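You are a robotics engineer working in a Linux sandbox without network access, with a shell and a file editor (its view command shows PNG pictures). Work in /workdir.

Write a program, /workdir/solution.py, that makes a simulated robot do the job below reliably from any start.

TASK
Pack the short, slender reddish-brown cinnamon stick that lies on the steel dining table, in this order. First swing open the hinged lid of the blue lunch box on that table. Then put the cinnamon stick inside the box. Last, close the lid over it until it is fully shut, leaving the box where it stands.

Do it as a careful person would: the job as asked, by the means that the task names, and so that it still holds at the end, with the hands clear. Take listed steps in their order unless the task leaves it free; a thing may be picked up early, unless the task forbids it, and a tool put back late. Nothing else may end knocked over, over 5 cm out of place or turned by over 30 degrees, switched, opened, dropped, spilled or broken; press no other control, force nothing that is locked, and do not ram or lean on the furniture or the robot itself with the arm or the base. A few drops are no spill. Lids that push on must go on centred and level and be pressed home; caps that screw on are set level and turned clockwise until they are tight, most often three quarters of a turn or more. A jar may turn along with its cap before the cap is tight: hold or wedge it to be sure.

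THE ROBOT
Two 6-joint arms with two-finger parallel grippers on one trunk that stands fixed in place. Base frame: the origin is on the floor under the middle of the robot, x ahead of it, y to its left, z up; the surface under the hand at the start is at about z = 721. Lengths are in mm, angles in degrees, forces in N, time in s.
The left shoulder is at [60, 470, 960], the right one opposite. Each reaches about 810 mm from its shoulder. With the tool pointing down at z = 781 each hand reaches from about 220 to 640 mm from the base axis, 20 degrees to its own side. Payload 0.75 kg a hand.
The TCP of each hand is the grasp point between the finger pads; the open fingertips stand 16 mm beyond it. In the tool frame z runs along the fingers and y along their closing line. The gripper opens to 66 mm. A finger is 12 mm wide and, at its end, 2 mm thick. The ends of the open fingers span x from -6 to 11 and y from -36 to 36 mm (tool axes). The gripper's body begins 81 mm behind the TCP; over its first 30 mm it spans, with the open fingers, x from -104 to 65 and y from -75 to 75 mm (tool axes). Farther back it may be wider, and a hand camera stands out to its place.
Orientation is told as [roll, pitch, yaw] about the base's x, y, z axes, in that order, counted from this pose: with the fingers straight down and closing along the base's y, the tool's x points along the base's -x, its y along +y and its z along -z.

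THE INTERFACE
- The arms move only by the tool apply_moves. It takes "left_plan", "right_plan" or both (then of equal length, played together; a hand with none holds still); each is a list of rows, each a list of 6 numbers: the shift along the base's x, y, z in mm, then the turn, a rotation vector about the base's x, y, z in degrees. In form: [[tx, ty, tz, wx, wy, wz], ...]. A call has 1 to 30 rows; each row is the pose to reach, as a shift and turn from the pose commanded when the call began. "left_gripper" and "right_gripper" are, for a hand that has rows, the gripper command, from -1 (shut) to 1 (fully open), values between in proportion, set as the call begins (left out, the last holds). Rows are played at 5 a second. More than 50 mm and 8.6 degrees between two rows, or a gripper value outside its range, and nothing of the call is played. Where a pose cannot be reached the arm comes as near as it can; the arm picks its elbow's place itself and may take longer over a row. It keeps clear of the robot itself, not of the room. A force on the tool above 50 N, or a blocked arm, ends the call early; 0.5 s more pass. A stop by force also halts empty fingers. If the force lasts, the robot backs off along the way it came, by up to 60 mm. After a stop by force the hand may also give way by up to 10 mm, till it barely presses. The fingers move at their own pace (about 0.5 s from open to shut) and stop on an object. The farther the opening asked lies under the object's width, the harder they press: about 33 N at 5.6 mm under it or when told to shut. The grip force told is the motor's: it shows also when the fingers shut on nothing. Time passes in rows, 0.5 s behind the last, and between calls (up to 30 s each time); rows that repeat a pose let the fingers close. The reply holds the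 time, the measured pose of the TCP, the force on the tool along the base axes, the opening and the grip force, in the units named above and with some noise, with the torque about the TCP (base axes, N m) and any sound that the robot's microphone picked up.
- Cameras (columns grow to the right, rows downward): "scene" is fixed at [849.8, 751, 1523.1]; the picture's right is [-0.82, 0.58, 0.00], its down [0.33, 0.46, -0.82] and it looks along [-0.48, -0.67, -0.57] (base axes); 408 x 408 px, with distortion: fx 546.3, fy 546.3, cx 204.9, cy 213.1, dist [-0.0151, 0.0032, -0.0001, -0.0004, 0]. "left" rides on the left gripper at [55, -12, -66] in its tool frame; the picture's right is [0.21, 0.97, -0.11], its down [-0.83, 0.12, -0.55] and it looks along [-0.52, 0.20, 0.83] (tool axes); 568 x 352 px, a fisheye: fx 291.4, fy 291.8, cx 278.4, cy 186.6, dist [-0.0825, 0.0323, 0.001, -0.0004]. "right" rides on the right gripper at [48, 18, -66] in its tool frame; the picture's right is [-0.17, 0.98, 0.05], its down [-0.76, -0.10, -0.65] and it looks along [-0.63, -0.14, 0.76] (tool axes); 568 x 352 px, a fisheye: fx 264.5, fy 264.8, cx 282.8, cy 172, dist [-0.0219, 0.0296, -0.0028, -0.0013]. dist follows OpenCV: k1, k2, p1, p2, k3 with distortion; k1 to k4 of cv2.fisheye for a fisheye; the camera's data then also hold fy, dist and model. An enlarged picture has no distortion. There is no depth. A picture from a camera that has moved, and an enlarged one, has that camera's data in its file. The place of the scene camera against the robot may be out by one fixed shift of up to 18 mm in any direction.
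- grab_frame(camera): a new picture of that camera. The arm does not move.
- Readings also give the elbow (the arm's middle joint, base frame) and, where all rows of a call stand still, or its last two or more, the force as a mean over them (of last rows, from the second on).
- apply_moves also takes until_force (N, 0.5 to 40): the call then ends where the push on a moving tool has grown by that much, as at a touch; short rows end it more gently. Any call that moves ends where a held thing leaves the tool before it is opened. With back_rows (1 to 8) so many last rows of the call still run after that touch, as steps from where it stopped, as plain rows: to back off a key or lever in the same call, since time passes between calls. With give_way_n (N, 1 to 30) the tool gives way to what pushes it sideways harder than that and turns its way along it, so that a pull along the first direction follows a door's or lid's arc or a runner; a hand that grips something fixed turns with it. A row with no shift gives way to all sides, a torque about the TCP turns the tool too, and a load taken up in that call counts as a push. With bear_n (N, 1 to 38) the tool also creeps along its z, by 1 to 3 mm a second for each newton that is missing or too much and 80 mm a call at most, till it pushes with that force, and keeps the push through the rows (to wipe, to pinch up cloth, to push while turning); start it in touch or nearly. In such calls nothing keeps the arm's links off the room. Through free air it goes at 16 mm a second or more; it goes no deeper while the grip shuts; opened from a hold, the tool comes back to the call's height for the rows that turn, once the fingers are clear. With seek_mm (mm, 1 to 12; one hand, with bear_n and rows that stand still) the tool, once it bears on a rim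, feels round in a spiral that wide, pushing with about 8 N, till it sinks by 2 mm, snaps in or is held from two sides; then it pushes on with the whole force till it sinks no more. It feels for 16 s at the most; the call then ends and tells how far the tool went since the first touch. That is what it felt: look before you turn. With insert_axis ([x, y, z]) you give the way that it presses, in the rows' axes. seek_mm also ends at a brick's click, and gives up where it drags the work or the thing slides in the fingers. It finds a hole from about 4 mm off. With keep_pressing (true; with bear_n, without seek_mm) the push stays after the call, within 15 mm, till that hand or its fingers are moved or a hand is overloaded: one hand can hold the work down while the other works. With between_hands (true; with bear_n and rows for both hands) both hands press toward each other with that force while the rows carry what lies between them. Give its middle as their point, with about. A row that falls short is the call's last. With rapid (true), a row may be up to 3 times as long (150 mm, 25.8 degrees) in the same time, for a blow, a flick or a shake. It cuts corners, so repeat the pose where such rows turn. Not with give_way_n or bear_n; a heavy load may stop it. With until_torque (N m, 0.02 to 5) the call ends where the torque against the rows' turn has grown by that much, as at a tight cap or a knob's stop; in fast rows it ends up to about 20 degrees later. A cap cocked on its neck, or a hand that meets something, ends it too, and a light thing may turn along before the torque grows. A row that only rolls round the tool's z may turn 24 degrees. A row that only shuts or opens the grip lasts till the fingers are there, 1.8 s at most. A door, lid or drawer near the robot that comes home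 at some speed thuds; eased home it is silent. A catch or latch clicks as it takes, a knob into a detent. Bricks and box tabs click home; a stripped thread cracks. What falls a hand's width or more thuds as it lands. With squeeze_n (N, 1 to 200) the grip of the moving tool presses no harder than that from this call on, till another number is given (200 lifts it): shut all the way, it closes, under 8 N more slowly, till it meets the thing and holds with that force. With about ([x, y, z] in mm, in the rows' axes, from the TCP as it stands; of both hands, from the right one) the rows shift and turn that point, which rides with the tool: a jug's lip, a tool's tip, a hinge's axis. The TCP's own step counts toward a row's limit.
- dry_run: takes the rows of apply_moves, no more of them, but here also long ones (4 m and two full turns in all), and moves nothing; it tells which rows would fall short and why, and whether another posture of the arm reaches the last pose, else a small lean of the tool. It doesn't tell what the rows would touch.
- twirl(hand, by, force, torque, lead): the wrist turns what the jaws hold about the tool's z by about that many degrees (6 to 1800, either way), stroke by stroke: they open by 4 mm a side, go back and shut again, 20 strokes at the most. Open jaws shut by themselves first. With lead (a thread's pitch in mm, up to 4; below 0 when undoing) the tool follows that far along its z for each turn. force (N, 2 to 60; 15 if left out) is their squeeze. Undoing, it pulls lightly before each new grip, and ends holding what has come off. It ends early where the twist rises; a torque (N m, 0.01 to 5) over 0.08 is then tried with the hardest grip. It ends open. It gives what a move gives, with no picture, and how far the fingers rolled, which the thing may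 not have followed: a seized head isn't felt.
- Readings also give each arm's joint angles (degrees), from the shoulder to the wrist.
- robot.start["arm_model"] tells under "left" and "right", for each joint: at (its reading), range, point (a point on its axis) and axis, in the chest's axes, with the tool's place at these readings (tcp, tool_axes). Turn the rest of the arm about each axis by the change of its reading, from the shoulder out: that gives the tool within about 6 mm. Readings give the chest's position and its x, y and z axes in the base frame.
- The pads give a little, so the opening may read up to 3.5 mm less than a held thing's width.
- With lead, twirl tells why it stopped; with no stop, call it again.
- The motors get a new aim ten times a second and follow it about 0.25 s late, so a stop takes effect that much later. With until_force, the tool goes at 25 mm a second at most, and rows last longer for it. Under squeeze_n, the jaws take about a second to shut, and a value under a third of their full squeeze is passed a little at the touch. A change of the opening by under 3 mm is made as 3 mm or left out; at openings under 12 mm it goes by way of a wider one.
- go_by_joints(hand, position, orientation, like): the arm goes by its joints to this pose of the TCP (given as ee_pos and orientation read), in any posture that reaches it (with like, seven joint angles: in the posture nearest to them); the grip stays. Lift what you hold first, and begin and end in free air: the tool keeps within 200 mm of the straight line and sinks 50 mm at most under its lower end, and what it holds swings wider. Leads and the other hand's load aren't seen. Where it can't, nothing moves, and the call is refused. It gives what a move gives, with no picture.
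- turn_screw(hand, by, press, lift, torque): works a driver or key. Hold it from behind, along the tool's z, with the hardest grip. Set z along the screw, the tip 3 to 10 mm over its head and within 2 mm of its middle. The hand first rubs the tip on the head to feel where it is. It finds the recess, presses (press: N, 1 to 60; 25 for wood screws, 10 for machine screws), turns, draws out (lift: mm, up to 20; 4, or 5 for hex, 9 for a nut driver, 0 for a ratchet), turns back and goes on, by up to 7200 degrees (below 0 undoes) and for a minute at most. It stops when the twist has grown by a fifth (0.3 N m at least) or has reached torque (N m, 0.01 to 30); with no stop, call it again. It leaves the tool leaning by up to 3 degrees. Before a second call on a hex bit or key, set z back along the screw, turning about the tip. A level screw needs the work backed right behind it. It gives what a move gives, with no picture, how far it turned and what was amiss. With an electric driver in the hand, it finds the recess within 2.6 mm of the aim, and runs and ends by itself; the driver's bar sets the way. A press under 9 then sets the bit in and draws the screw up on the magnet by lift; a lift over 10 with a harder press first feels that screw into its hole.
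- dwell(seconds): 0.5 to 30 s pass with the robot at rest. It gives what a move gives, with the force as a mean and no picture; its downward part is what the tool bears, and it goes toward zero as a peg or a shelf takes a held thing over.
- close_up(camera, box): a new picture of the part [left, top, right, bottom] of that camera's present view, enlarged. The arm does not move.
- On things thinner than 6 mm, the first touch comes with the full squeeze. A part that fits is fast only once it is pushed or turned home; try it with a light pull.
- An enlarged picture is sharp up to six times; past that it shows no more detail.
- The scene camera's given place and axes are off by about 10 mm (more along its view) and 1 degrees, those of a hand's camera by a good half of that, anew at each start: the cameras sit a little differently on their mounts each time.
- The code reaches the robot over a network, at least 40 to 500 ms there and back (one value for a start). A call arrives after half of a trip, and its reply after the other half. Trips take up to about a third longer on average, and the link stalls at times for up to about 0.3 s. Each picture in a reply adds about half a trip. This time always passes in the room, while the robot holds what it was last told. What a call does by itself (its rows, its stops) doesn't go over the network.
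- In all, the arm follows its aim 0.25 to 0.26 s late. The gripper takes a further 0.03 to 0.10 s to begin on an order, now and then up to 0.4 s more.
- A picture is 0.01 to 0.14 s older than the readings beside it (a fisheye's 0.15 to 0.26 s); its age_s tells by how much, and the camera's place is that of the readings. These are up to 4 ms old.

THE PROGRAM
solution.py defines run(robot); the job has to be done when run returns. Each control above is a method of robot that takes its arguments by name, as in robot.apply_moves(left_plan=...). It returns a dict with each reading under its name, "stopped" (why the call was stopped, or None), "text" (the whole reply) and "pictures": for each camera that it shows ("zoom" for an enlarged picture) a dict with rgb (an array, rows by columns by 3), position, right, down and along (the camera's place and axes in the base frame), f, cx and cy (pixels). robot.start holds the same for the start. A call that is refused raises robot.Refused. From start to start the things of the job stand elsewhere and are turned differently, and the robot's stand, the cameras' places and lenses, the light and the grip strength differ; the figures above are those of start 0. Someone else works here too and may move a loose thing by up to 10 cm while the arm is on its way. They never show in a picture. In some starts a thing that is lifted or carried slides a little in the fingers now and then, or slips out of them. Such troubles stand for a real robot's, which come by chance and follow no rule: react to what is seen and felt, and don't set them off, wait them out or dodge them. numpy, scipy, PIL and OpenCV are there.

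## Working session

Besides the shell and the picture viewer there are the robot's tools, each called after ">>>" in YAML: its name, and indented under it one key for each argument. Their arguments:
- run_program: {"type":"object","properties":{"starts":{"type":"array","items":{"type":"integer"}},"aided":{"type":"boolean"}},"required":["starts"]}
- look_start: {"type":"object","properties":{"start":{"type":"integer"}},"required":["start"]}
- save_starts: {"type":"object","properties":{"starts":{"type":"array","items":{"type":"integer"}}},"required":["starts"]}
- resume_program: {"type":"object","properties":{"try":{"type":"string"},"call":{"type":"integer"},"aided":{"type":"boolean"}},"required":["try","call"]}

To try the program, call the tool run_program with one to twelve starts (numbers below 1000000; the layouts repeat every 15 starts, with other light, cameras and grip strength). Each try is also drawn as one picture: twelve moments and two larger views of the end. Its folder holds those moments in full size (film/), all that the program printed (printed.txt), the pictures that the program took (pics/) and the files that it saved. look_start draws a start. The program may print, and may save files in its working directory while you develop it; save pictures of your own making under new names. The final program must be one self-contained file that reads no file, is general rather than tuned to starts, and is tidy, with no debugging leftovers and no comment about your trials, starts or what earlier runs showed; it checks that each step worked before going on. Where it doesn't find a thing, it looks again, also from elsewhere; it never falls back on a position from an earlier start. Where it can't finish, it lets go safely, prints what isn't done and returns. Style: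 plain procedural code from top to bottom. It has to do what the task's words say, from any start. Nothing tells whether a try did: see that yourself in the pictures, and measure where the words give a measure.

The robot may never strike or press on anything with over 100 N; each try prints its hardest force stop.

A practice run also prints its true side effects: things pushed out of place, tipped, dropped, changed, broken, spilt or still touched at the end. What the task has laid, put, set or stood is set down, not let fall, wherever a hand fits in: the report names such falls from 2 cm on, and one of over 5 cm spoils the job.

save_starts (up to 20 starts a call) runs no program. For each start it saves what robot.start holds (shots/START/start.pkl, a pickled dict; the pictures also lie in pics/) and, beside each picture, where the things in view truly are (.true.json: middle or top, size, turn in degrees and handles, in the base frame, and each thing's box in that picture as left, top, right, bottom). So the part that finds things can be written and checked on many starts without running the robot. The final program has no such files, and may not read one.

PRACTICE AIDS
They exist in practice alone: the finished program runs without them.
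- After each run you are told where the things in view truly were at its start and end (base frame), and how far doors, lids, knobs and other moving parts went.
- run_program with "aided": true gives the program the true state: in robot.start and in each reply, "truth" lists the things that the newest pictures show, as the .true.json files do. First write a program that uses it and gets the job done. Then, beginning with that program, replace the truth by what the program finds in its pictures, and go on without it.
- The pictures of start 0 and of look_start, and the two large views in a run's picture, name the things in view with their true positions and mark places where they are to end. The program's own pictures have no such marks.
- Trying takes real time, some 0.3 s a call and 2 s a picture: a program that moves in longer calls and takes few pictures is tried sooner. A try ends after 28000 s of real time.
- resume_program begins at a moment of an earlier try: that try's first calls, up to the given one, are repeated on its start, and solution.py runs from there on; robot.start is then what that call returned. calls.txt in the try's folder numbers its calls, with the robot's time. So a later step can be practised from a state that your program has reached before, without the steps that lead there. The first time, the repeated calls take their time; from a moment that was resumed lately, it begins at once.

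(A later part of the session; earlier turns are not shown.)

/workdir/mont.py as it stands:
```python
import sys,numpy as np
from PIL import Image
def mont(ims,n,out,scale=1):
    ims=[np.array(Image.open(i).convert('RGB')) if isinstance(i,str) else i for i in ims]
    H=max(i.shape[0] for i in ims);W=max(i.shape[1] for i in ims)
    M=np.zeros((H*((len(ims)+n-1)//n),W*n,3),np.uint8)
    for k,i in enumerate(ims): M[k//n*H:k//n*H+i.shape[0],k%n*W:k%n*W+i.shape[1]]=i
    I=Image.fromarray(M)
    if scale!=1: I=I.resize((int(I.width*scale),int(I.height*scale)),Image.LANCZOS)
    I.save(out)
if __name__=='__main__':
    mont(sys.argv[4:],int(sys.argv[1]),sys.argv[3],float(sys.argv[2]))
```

```bash
cd /workdir && ls && cat kin.py && cat lib0.py
```

```text
B.npy
G.npy
O.pkl
afit.py
bfit.py
data.py
e1.py
e2.py
e3.py
e4.py
e5.py
e6.py
e7.py
e8.py
e9.py
fd.pkl
ffit.py
ffit2.py
ims.pkl
kin.py
lib0.py
mont.py
pics
runs
shots
solution.py
start0
t1.py
t2.py
vis.py
import numpy as np
from scipy.spatial.transform import Rotation as Rot
SIDE={'left':1,'right':-1}
def rot(axis,deg): return Rot.from_rotvec(np.radians(deg)*np.asarray(axis,float)).as_matrix()
X,Y,Z=np.eye(3)
L1,L2,L3,BEND=305.9,299.8,199.85,11.24
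def fk(h,q):
    s=SIDE[h]
    B=rot(Z,-s*q[0])@rot(Y,q[1]); e=np.array([60,470*s,960])+B@rot(Y,BEND)@Z*L1
    C=B@rot(Y,q[2]); w=e+C@Z*L2
    D=C@rot(Z,-s*q[3])@rot(Y,q[4])@rot(Z,-s*q[5])
    return w+D@Z*L3,D
def ik(h,p,R,near=None):
    s=SIDE[h]; w=p-R[:,2]*L3-[60,470*s,960]; d=np.linalg.norm(w)
    if d>=L1+L2: return None
    az=np.degrees(np.arctan2(w[1],w[0]))
    q1=np.degrees(np.arccos(w[2]/d)-np.arccos((L1*L1+d*d-L2*L2)/(2*L1*d)))-BEND
    q2=180-np.degrees(np.arccos((L1*L1+L2*L2-d*d)/(2*L1*L2)))+BEND
    a,b,c=Rot.from_matrix((rot(Z,az)@rot(Y,q1+q2)).T@R).as_euler('ZYZ',degrees=True)
    sols=[(np.array([-s*az,q1,q2,-s*(a+k),b*(1-k/90),-s*(c+k)])+180)%360-180 for k in (0,180)]
    return sols[0] if near is None else min(sols,key=lambda q:np.abs(q-near).max())
import numpy as np, pickle, cv2
from scipy.spatial.transform import Rotation as Rot
R0=np.diag([-1.,1.,-1.]); UP=np.array([0,0,1.])
def unit(v): v=np.asarray(v,float); return v/np.linalg.norm(v)
class S: pass
LOG=[]; 
def log(*a):
    with open('log.txt','a') as f: print(*a,file=f)
def init(robot):
    S.robot=robot; S.last=robot.start; LOG.append(('start',robot.start))
def pose(h):
    r=S.last
    return np.array(r[h+'_ee_pos'],float), Rot.from_euler('xyz',r[h+'_orientation'],degrees=True).as_matrix()@R0
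def tool(z,x):
    z=unit(z); x=unit(x-(x@z)*z); return np.column_stack([x,np.cross(z,x),z])
def T(name,r=None):
    for t in (r or S.last).get('truth',[]):
        if t['name']==name and ('tilt' in t or 'pivot' in t): return t
def rep(h,tag):
    r=S.last; l=T('lunch box lid'); b=T('lunch box')
    log(tag,'t',r['time_s'],r[h+'_ee_pos'],r[h+'_orientation'],'F',r[h+'_force'],'op',r[h+'_opening'],'stop',r['stopped'],'lid',l and l['now'],'box',b and (b['centre'],b['yaw'],b.get('tilt')),r.get('sound',''))
PLAY=np.array([.18,1.0,.42,.3,.25,.1])
S.b={'left':np.zeros(6),'right':np.zeros(6)}
def J(h): return ik(h,*pose(h),np.delete(S.last[h+'_joint angles'],2))
def path(h,poses,tag='',**kw):
    q0=q=J(h); b=S.b[h]; p0,Ra=fk(h,q+b); rows=[]
    for p,R in poses:
        q1=ik(h,p,R,q); b=np.clip(b+10*(q1-q),-PLAY,PLAY); q=q1; p,R=fk(h,q+b)
        rows.append([*map(float,p-p0),*map(float,Rot.from_matrix(R@Ra.T).as_rotvec(degrees=True))])
    if 'grip' in kw: kw[h+'_gripper']=kw.pop('grip')
    S.last=S.robot.apply_moves(**{h+'_plan':rows},**kw); LOG.append((tag,S.last)); rep(h,tag)
    S.b[h]=np.where(np.abs(J(h)-q0)>0.15,np.sign(b)*PLAY,np.clip(q+b-J(h),-PLAY,PLAY))
    return S.last
def go(h,p,R=None,step=25,tag='',hold=0,fix=0,**kw):
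    while True:
        p0,Ra=pose(h); p=np.asarray(p,float)
        if R is None: R=Ra
        w=Rot.from_matrix(R@Ra.T).as_rotvec()
        n=int(max(1,np.ceil(np.linalg.norm(p-p0)/step),np.ceil(np.degrees(np.linalg.norm(w))/5)))
        ps=[(p0+(p-p0)*k/n,Rot.from_rotvec(w*k/n).as_matrix()@Ra) for k in list(range(1,n+1))+[n]*hold]
        r=path(h,ps[:30],tag,**kw)
        if n<=30 or r['stopped']: 
            p1,R1=pose(h); log('    err',np.round(p1-p,1),np.round(Rot.from_matrix(R1@R.T).as_rotvec(degrees=True),1),J(h).round())
            if fix and not r['stopped'] and np.linalg.norm(p1-p)>1.5: fix-=1; continue
            return r
def Rp(d,th): d=unit(d); th=np.radians(th); return tool(d*np.cos(th)-UP*np.sin(th),-d*np.sin(th)-UP*np.cos(th))
def zoom(cam,c,h,tag='zoom'):
    P=S.scene=getattr(S,'scene',None) or S.robot.start['pictures'].get('scene') or grab('scene')['pictures']['scene']
    d=np.array(c)-P['position']
    z=d@P['along']; u=P['cx']+P['f']*(d@P['right'])/z; v=P['cy']+P['f']*(d@P['down'])/z; w=h*P['f']/z
    r=S.robot.close_up(camera='scene',box=[int(max(0,u-w)),int(max(0,v-w)),int(min(408,u+w)),int(min(408,v+w))]); LOG.append((tag,r)); return r
def grab(cam,tag='grab'):
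    r=S.robot.grab_frame(camera=cam); LOG.append((tag,r)); return r
def save(): pickle.dump(LOG,open('log.pkl','wb'))
def project(P,pts):
    d=(np.atleast_2d(pts)-P['position'])@np.array([P['right'],P['down'],P['along']]).T
    k=P.get('dist',np.zeros(5)); r=np.hypot(d[:,0],d[:,1])+1e-9
    if P.get('model')=='fisheye':
        t=np.arctan2(r,d[:,2]); g=t*(1+k[0]*t**2+k[1]*t**4+k[2]*t**6+k[3]*t**8)/r
    else:
        t=r/d[:,2]; g=(1+k[0]*t**2+k[1]*t**4)/d[:,2]
    return np.c_[P['cx']+P['f']*g*d[:,0],P['cy']+P.get('fy',P['f'])*g*d[:,1]]
def hzoom(h,c,w):
    P=grab(h)['pictures'][h]; u,v=project(P,c)[0]
    r=S.robot.close_up(camera=h,box=[int(max(0,u-w)),int(max(0,v-w)),int(min(568,u+w)),int(min(352,v+w))]); LOG.append(('hzoom',r)); return r
def goj(h,p,R,tag='j',**kw):
    q0=J(h); q1=ik(h,p,R); n=2
    while True:
        ps=[fk(h,q0+(q1-q0)*k/n) for k in range(n+1)]
        if all(np.linalg.norm(a[0]-b[0])<30 and Rot.from_matrix(a[1]@b[1].T).magnitude()<.1 for a,b in zip(ps,ps[1:])) and np.abs(q1-q0).max()/n<8: break
        n+=1
    for k in range(1,n+1,30): r=path(h,ps[k:k+30],tag,**kw)
    return r
def rep(h,tag):
    r=S.last; l=T('lunch box lid'); b=T('lunch box')
    log(tag,np.round(r[h+'_ee_pos']),'F',np.round(r[h+'_force']),'op',r[h+'_opening'],r['stopped'] or '','lid',l and (l['now'],l['handles'][0][2]),'box',b and (b['centre'],b['yaw'],b.get('tilt')),[v for k,v in r.items() if 'sound' in k or 'hear' in k] or '')
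def frame():
    l=T('lunch box lid'); b=T('lunch box')
    H=np.array(l['handles'][0]); n=unit(np.cross(UP,l['axis'])); a=np.cross(UP,n); V=np.array(l['pivot'])
    return H,n,a,V
```

```bash
cd /workdir && cat vis.py && cat bfit.py && cat data.py && cat e9.py
```

```text
import cv2, numpy as np
from scipy.ndimage import map_coordinates
from scipy.optimize import least_squares
from scipy.spatial.transform import Rotation as Rot
def cam_axes(P):
    u,_,vt=np.linalg.svd(np.array([P['right'],P['down'],P['along']],float).T); return u@vt
def lens(P,d):
    k=P.get('dist',np.zeros(5)); r=np.hypot(d[:,0],d[:,1])+1e-9
    if P.get('model')=='fisheye':
        t=np.minimum(np.arctan2(r,d[:,2]),1.6); g=t*(1+k[0]*t**2+k[1]*t**4+k[2]*t**6+k[3]*t**8)/r
    else:
        t=r/d[:,2]; g=(1+k[0]*t**2+k[1]*t**4)/d[:,2]
    return np.c_[P['cx']+P['f']*g*d[:,0],P['cy']+P.get('fy',P['f'])*g*d[:,1]]
def rays(P,uv):
    k=P.get('dist',np.zeros(5)); m=(np.atleast_2d(uv)-[P['cx'],P['cy']])/[P['f'],P.get('fy',P['f'])]
    t=r=np.hypot(*m.T)+1e-9
    fish=P.get('model')=='fisheye'
    for _ in range(8): t=r/(1+k[0]*t**2+k[1]*t**4+fish*(k[2]*t**6+k[3]*t**8))
    if not fish: t=np.arctan(t)
    return np.c_[m*(np.sin(t)/r)[:,None],np.cos(t)]
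def hull(d):
    """indices of the outline corners of a convex solid given in camera axes; inward normals of its cone"""
    u=d/np.linalg.norm(d,axis=1)[:,None]; c=u.mean(0)
    for _ in range(20):
        c/=np.linalg.norm(c); w=u@c
        if w.min()>.1: break
        c=c+.15*u[w.argmin()]
    e1=np.cross(c,[.3,1,.1]); e2=np.cross(c,e1); w=np.maximum(u@c,1e-3)
    i=cv2.convexHull((np.c_[u@e1,u@e2]/w[:,None]).astype(np.float32)*1000,returnPoints=False)[:,0]
    N=np.cross(u[i],np.roll(u[i],-1,0)); N/=np.linalg.norm(N,axis=1)[:,None]+1e-12
    return i,N*np.sign(N@c)[:,None]
def outline(P,pts,R,t,gap=4):
    d=pts@R.T+t; i,N=hull(d); j=np.roll(i,-1); r=np.linalg.norm(d,axis=1); u=d/r[:,None]
    ln=np.linalg.norm(u[j]-u[i],axis=1)*P['f']; cum=np.r_[0,np.cumsum(ln)]
    s=np.arange(gap/2,cum[-1],gap); k=np.searchsorted(cum,s)-1; f=(s-cum[k])/ln[k]
    f=f/r[j[k]]/(f/r[j[k]]+(1-f)/r[i[k]])
    return i[k],j[k],f[:,None],N[k]
def normals(P,d,N):
    uv=lens(P,d); tang=lens(P,d+np.cross(N,d)*1e-3)-uv; out=lens(P,d-N*.1)-uv
    n=np.c_[tang[:,1],-tang[:,0]]; n*=np.sign((n*out).sum(1))[:,None]/(np.linalg.norm(n,axis=1)[:,None]+1e-12)
    return uv,n
def covered(d,solid,margin):
    N=hull(solid)[1]; return (d/np.linalg.norm(d,axis=1)[:,None]@N.T).min(1)>-margin
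def sample(img,xy):
    return cv2.remap(img,xy[...,0].astype(np.float32),xy[...,1].astype(np.float32),cv2.INTER_LINEAR,borderMode=cv2.BORDER_REPLICATE)
def finger(sg,op):
    y=op/2
    return np.array([[-1.25,y-1.5,16],[8.05,y-1.5,16],[-1.25,y+.95,16],[8.05,y+.95,16],[-11.8,y+1.25,-14],[18,y+1.25,-14],[-8,y+13.9,-14],[13.95,y+13.9,-14],
                     [-26,y+5,-55],[30,y+5,-50],[-20,y+28,-45],[23,y+28,-42],[-26,y+5,-80],[26,y+5,-80],[26,y+28,-80],[-26,y+28,-80]])*[1,sg,1]
def finger_edges(op):
    pts=[];tan=[];ins=[]
    for sg in (1,-1):
        F=finger(sg,op)
        for a,b,fs in ((4,0,np.linspace(0,.95,15)),(0,1,np.linspace(.2,.8,8)),(3,7,np.linspace(.05,1,15))):
            for f in fs: pts.append(F[a]+(F[b]-F[a])*f); tan.append(F[b]-F[a]); ins.append(F[:8].mean(0))
    return np.array(pts),np.array(tan),np.array(ins)
def seat_camera(Ps,c,A,op=66):
    P=Ps[0]; imgs=[cv2.GaussianBlur(p['rgb'].astype(np.float32),(0,0),.8) for p in Ps]
    pts,tan,ins=finger_edges(op)
    def px(x,d): return lens(P,(x-c-d[:3])@Rot.from_rotvec(d[3:],degrees=True).as_matrix()@A)
    def nrm(d):
        uv=px(pts,d); t=px(pts+tan*.01,d)-uv; n=np.c_[t[:,1],-t[:,0]]
        return n*(np.sign(((uv-px(ins,d))*n).sum(1))/np.linalg.norm(n,axis=1))[:,None]
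    def strength(uv,n,w):
        o=0
        for I in imgs:
            a,b=sample(I,uv+n*w),sample(I,uv-n*w); o=o+np.sqrt(np.maximum(a-b,0).max(-1)/(b.max(-1)+25))
        return o/len(imgs)
    n=nrm(np.zeros(6)); g=np.arange(-14,14.1,.8); best=(-1,None)
    for z in np.arange(-21,21.1,1.5):
        D=np.stack(np.meshgrid(g,g,[z]),-1).reshape(-1,3)
        sc=np.minimum(strength(lens(P,(((pts-c)@A)[None,::2]-D[:,None]).reshape(-1,3)).reshape(len(D),-1,2),n[::2],2.5),1).mean(1)
        if sc.max()>best[0]: best=(sc.max(),np.r_[A@D[sc.argmax()],0,0,0])
    d=best[1]
    for rad in (6,3):
        uv,n=px(pts,d),nrm(d); ts=np.arange(-rad,rad+.1,.25); xy=uv[:,None]+n[:,None]*ts[:,None]
        sc=sum(np.sqrt(np.maximum(sample(I,xy+n[:,None]*1.2)-sample(I,xy-n[:,None]*1.2),0).max(-1)) for I in imgs)
        e=uv+n*ts[sc.argmax(1)][:,None]
        f=least_squares(lambda d:np.r_[((px(pts,d)-e)*n).sum(1),d[:3]/8,d[3:]*3],d,loss='cauchy'); d=f.x
    return c+d[:3],Rot.from_rotvec(d[3:],degrees=True).as_matrix()@A,np.mean(np.abs(f.fun[:-6])<1.3),d
def ring(hl,hw,r,z,k=7):
    t=np.linspace(0,np.pi/2,k); q=np.c_[hl-r+r*np.cos(t),hw-r+r*np.sin(t),np.full(k,z)]
    return np.concatenate([q,q[::-1]*[-1,1,1],q*[-1,-1,1],q[::-1]*[1,-1,1]])
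def bar(x0,x1,y,z,r):
    t=np.arange(10)*np.pi/5
    return np.array([[x,y+r*np.cos(a),z+r*np.sin(a)] for x in (x0,x1) for a in t])
def block(x,y,z): return np.array([[a,b,c] for a in x for b in y for c in z],float)
def edge_score(I,uv,n,rad,w=1.3):
    ts=np.arange(-rad,rad+.01,max(.25,rad/40)); xy=uv[:,None]+n[:,None]*ts[:,None]
    a,b=sample(I,xy-n[:,None]*w),sample(I,xy+n[:,None]*w)
    ai,bo=sample(I,xy-n[:,None]*(w+2)),sample(I,xy+n[:,None]*(w+2))
    blue=lambda c:c[...,2]-c[...,0]
    drop=np.clip((blue(ai)-blue(bo))/(np.abs(blue(ai))+10),0,.6)
    sc=np.sqrt(np.linalg.norm(a-b,axis=-1))*drop*np.clip(blue(ai)/(ai[...,2]+10)*5,0,1)
    k=sc.argmax(1); peak=np.linalg.norm(a-b,axis=-1)*(np.abs(ts-ts[k][:,None])<=2)
    return ts[peak.argmax(1)],sc.max(1)
from data import *
from mont import mont
import os
names='hl0 hw0 r0 hl1 hw1 z1 hw2 r2 z2 z3 in4 z4 in5 z5 in6 z6 in7 z7 lipx lipy lipz lipr flx fly flz0 flz1 hx0 hx1 hy hz hr'.split()
B0=np.array([91,57,17, 94,60,3, 65.5,23,41, 43, 2,60, 5,63, 10,67, 25,69, 33,69,48,3.5, 25,74,25,41, 38,76,67.5,42.6,3.])
def parts(B):
    g=dict(zip(names,B)); globals().update(g)
    body=np.concatenate([ring(hl0,hw0,r0,0),ring(hl1,hw1,r0+hl1-hl0,z1),ring(100,hw2,r2,z2),ring(100,hw2,r2,z3)]+[ring(100-i,hw2-i,max(r2-i,8),z) for i,z in ((in4,z4),(in5,z5),(in6,z6),(in7,z7))])
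    return [body,np.r_[bar(-lipx,lipx,-lipy,lipz,lipr),bar(-lipx,lipx,-64,lipz,lipr)],block((-flx,flx),(-fly,-fly+2.5),(flz0,flz1)),bar(hx0,hx1,hy,hz,hr),bar(-hx0,-hx1,hy,hz,hr)]
def cam(o,x):
    R=Rot.from_rotvec(x[3:],degrees=True).as_matrix(); return R@o['R'],R@o['t']+x[:3]
def measure(o,PT,rad):
    P=o['P']; R,t=cam(o,o['x']); H,W=P['rgb'].shape[:2]; out=[]; off=0
    for k,pts in enumerate(PT):
        i,j,f,N=outline(P,pts,R,t,4 if k==0 else 3); d=(pts[i]*(1-f)+pts[j]*f)@R.T+t
        if len(d) and (k==0 or rad<9):
            uv,n=normals(P,d,N); ok=(uv>6).all(1)&(uv<[W-7,H-7]).all(1)&(d[:,2]>0)
            if o['cam']!='zoom': ok&=np.hypot(uv[:,0]-W/2,uv[:,1]-H/2)<270
            for m,other in enumerate(PT):
                if m!=k: ok&=~covered(d,other@R.T+t,1./P['f'])
            for F in o['fing']: ok&=~covered(d,F,(5+rad*.5)/P['f'])
            if ok.any():
                ts,sc=edge_score(o['I'],uv[ok],n[ok],rad); g=sc>.8
                out.append([i[ok][g]+off,j[ok][g]+off,f[ok][g],(uv[ok]+n[ok]*ts[:,None])[g],n[ok][g]])
        off+=len(pts)
    o['m']=[np.concatenate(z) for z in zip(*out)]
def resid(o,A,x):
    i,j,f,e,n=o['m']; R,t=cam(o,x)
    return np.r_[((lens(o['P'],(A[i]*(1-f)+A[j]*f)@R.T+t)-e)*n).sum(1),x[:3]/30,x[3:]/(6 if o['cam']!='zoom' else .7)]
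if __name__=='__main__':
    O=[]
    for run in sorted(glob.glob('runs/010_*')+glob.glob('runs/011_*')+['runs/003_start11']):
        L=load(run); seat={}
        for h in SIDE:
            oo=[o for o in L if o['cam']==h and o['r'][h+'_opening']>65]
            seat[h]=seat_camera([o['P'] for o in oo[:3]],*mount(oo[0]['r'],h,oo[0]['P'])); print(run,h,seat[h][2].round(2),seat[h][3].round(1))
        for o in L:
            if o['tag']=='start' or (o['cam']=='zoom' and o['P']['f']>1900) or (o['cam']=='zoom' and o['r']['time_s']>3): continue
            if o['cam']!='zoom' and o['r'][o['cam']+'_opening']<60: continue
            P=o['P']; b=o['box']; o['run']=run
            if o['cam']=='zoom': c,A=P['position'],cam_axes(P); o['fing']=[]
            else:
                p,R=tpose(o['r'],o['cam']); mc,mA=o['seat']=seat[o['cam']][:2]; c,A=p+R@mc,R@mA; o['fing']=[(finger(sg,66)-mc)@mA for sg in (1,-1)]
            o['R']=A.T@rot(Z,b['yaw'])*b['s']; o['t']=A.T@(b['c']-c); o['x']=np.zeros(6); o['I']=cv2.GaussianBlur(P['rgb'].astype(np.float32),(0,0),.8); O.append(o)
    B=np.load('B.npy') if os.path.exists('B.npy') else B0.copy()
    for rad in (40,25,15,8,5,4,4,3,3):
        PT=parts(B); A=np.concatenate(PT)
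        for o in O:
            measure(o,PT,rad); o['x']=least_squares(lambda x:resid(o,A,x),o['x'],loss='cauchy',f_scale=max(.6,rad/6)).x
        if rad<=8:
          for it in range(3):
            A=np.concatenate(parts(B)); AB=[np.concatenate(parts(B+e*.01)) for e in np.eye(len(B))]; Hs=np.eye(len(B))*.2; gs=(B-B0)*.2
            for o in O:
                r=resid(o,A,o['x']); w=1/np.sqrt(1+(r/.7)**2); Jx=np.array([resid(o,A,o['x']+e*.01)-r for e in np.eye(6)]).T*100*w[:,None]; Jb=np.array([resid(o,a,o['x'])-r for a in AB]).T*100*w[:,None]
                K=np.linalg.pinv(Jx); o['K']=(K@Jb,K@(r*w)); Jp=Jb-Jx@(K@Jb); Hs+=Jp.T@Jp; gs+=Jp.T@(r*w)
            dB=-np.linalg.solve(Hs,gs); B+=dB
            for o in O: o['x']-=o['K'][0]@dB+o['K'][1]
    A=np.concatenate(parts(B)); print({k:round(float(v),1) for k,v in zip(names,B)}); np.save('B.npy',B)
    print(np.array([np.median(np.abs(resid(o,A,o['x']))) for o in O]).round(2))
    ims=[]
    for o in O:
        I=o['P']['rgb'].copy(); R,t=cam(o,o['x'])
        for pts in parts(B):
            i,j,f,N=outline(o['P'],pts,R,t,3)
            for u in lens(o['P'],(pts[i]*(1-f)+pts[j]*f)@R.T+t): cv2.circle(I,tuple(np.int32(u.round())),0,(255,0,0),-1)
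        for u in o['m'][3]: cv2.circle(I,tuple(np.int32(u.round())),0,(0,255,0),-1)
        ims.append(I); del o['I']
    pickle.dump(O,open('O.pkl','wb')); pickle.dump(ims,open('ims.pkl','wb'))
    mont([ims[k] for k in (1,2,4,23,24,31,32,33,26)],3,'pics/a.png')
import pickle,glob,numpy as np
from kin import *
from vis import *
R0=np.diag([-1.,1,-1])
def tpose(r,h): return np.array(r[h+'_ee_pos']),Rot.from_euler('xyz',r[h+'_orientation'],degrees=True).as_matrix()@R0
def mount(r,h,P):
    p,R=tpose(r,h); return R.T@(P['position']-p),R.T@cam_axes(P)
def truthbox(tr):
    l=[t for t in tr if t['name']=='lunch box lid']; b=[t for t in tr if t['name']=='lunch box' and 'tilt' in t]
    if not l or not b: return None
    l=l[0];b=b[0]
    H=np.array(l['handles'][0]); v=H-l['pivot']; yaw=b['yaw']; y2=np.degrees(np.arctan2(v[0],-v[1])); y3=np.degrees(np.arctan2(-l['axis'][1],-l['axis'][0]))
    yaw+=(((y2-yaw+180)%360-180)*(abs(l['now'])<30)+((y3-yaw+180)%360-180))/3
    return dict(c=np.array([*b['centre'][:2],b['foot_top_z'][0]]),yaw=yaw,s=b['size'][0]/200,lid=l['now'],tilt=b['tilt'])
def load(run):
    L=pickle.load(open(run+'/log.pkl','rb')); out=[]; last=L[0][1]; box=None
    for tag,r in L:
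        if 'left_ee_pos' in r: last=r
        box=truthbox(r.get('truth',[])) or box
        for c,P in r['pictures'].items(): out.append(dict(tag=tag,cam=c,P=P,r=last,box=box,start=L[0][1]))
    return out
def run(robot):
    init(robot)
    try:
        H,n,a,V=frame(); C=np.array(T('lunch box')['centre'])+UP*50
        zoom('scene',C-UP*35,150); zoom('scene',T('cinnamon quill')['centre'],60)
        for h in SIDE: goj(h,np.array([330,SIDE[h]*400,1050.]),Rp([1,-SIDE[h]*.3,0],70))
        for h in SIDE:
            s=SIDE[h]; rad=unit((C-[60,470*s,0])*[1,1,0])
            for th in range(90,30,-5):
                R=Rp(rad,th); p=C-R@unit([-.5,0,.85])*75
                q=ik(h,p,R)
                if q is not None and q[2]>40: break
            goj(h,p,R)
            for g in (1,.2,-.5,-1):
                go(h,p,R,grip=g,hold=3); grab(h)
            zoom('scene',p+UP*40,90)
            goj(h,np.array([330,SIDE[h]*400,1050.]),Rp([1,-SIDE[h]*.3,0],70))
    finally: save()
```

```bash
cd /workdir && ls runs runs/003_start11 runs/003_start11/pics; cat mont.py; cat e8.py; cat e7.py; cat shots/0/pics/*scene*.true.json | python3 -m json.tool | tr -d ' \n' | head -c 3500
```

```text
runs:
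002_start15
002_start18
002_start19
002_start3
003_start11
004_start11
004_start4
005_start11
006_start3
007_start11
008_start0
008_start11
009_start11
010_start0
010_start11
010_start5
010_start8
011_start15
011_start6

runs/003_start11:
calls.txt
film
film.png
log.pkl
log.txt
pics
printed.txt
solution.py

runs/003_start11/pics:
000_left.json
000_left.png
000_right.json
000_right.png
000_scene.json
000_scene.png
002_right.json
002_right.png
004_right.json
004_right.png
007_right.json
007_right.png
009_right.json
009_right.png
011_right.json
011_right.png
013_right.json
013_right.png
014_zoom.json
014_zoom.png
019_right.json
019_right.png
021_right.json
021_right.png
023_right.json
023_right.png
024_zoom.json
024_zoom.png
import sys,numpy as np
from PIL import Image
def mont(ims,n,out,scale=1):
    ims=[np.array(Image.open(i).convert('RGB')) if isinstance(i,str) else i for i in ims]
    H=max(i.shape[0] for i in ims);W=max(i.shape[1] for i in ims)
    M=np.zeros((H*((len(ims)+n-1)//n),W*n,3),np.uint8)
    for k,i in enumerate(ims): M[k//n*H:k//n*H+i.shape[0],k%n*W:k%n*W+i.shape[1]]=i
    I=Image.fromarray(M)
    if scale!=1: I=I.resize((int(I.width*scale),int(I.height*scale)),Image.LANCZOS)
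    I.save(out)
if __name__=='__main__':
    mont(sys.argv[4:],int(sys.argv[1]),sys.argv[3],float(sys.argv[2]))
def run(robot):
    init(robot)
    try:
        H,n,a,V=frame(); C=np.array(T('lunch box')['centre'])+UP*15
        zoom('scene',C,150); zoom('scene',T('cinnamon quill')['centre'],60)
        rng=np.random.default_rng(int(C[0]))
        for h in SIDE: goj(h,np.array([330,SIDE[h]*400,1050.]),Rp([1,-SIDE[h]*.3,0],70))
        for h in SIDE:
            s=SIDE[h]; rad=unit((C-[60,470*s,0])*[1,1,0]); k=0
            for it in range(2000):
                d=rot(Z,rng.uniform(-35,35))@rad; R=Rp(d,rng.uniform(40,90))@rot(Z,rng.uniform(-100,100))
                if k==0: R=Rp(rad,rng.uniform(50,90))@rot(Z,rng.uniform(-20,20))
                view=R@unit([-.52+rng.uniform(0,.25)*(k>0),0,.85])
                p=C+UP*35*(k==0)-view*(rng.uniform(100,220) if k else rng.uniform(50,90))
                q=ik(h,p,R)
                if q is None or q[4]<25 or q[4]>115 or q[2]<35 or abs(q[5])>165 or abs(q[3])>150 or p[2]<C[2]+75 or p[0]<260: continue
                goj(h,p+UP*0,R); S.last=robot.dwell(seconds=.5); LOG.append(('dwell',S.last)); grab(h); k+=1
                if k==7: break
            goj(h,np.array([330,SIDE[h]*400,1050.]),Rp([1,-SIDE[h]*.3,0],70))
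    finally: save()
def run(robot):
    init(robot)
    try:
        H,n,a,V=frame(); h='right'
        rep(h,'0'); p,R=pose(h)
        path(h,[(p+UP*45-n*8,R)]*2,'flick',rapid=True); log(S.last['text'])
        zoom('scene',H,150)
        path(h,[(p+UP*45-n*8,R)]*10,'wait')
    finally: save()
{"time_s":0.0,"things":[{"name":"lunchboxlid","centre":[460.0,26.0,785.0],"handles":[[453.0,-40.0,769.0]],"moves":"turns","axis":[-0.99,0.1,0.0],"pivot":[467.0,95.0,764.0],"now":-0.0,"shut_open":[0.0,105.0],"box":[103,261,212,334]},{"name":"cinnamonquill","centre":[290.0,5.0,728.0],"size":[12.0,57.0,12.0],"yaw":71.0,"tilt":0,"foot_top_z":[721.0,734.0],"box":[205,270,230,279]},{"name":"lunchbox","centre":[460.0,28.0,742.0],"size":[199.0,131.0,41.0],"yaw":-6.0,"tilt":0,"foot_top_z":[721.0,762.0],"box":[104,299,212,345]},{"name":"chopstick","centre":[371.0,296.0,724.0],"size":[230.0,6.0,6.0],"yaw":1.0,"tilt":0,"foot_top_z":[721.0,727.0],"box":[225,348,320,411]},{"name":"chopstick","centre":[370.0,310.0,724.0],"size":[230.0,6.0,6.0],"yaw":1.0,"tilt":0,"foot_top_z":[721.0,727.0],"box":[230,353,325,416]},{"name":"usedricebowl","centre":[301.0,395.0,748.0],"size":[112.0,107.0,53.0],"yaw":-101.0,"tilt":0,"foot_top_z":[721.0,775.0],"box":[312,354,379,412]}]}
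```

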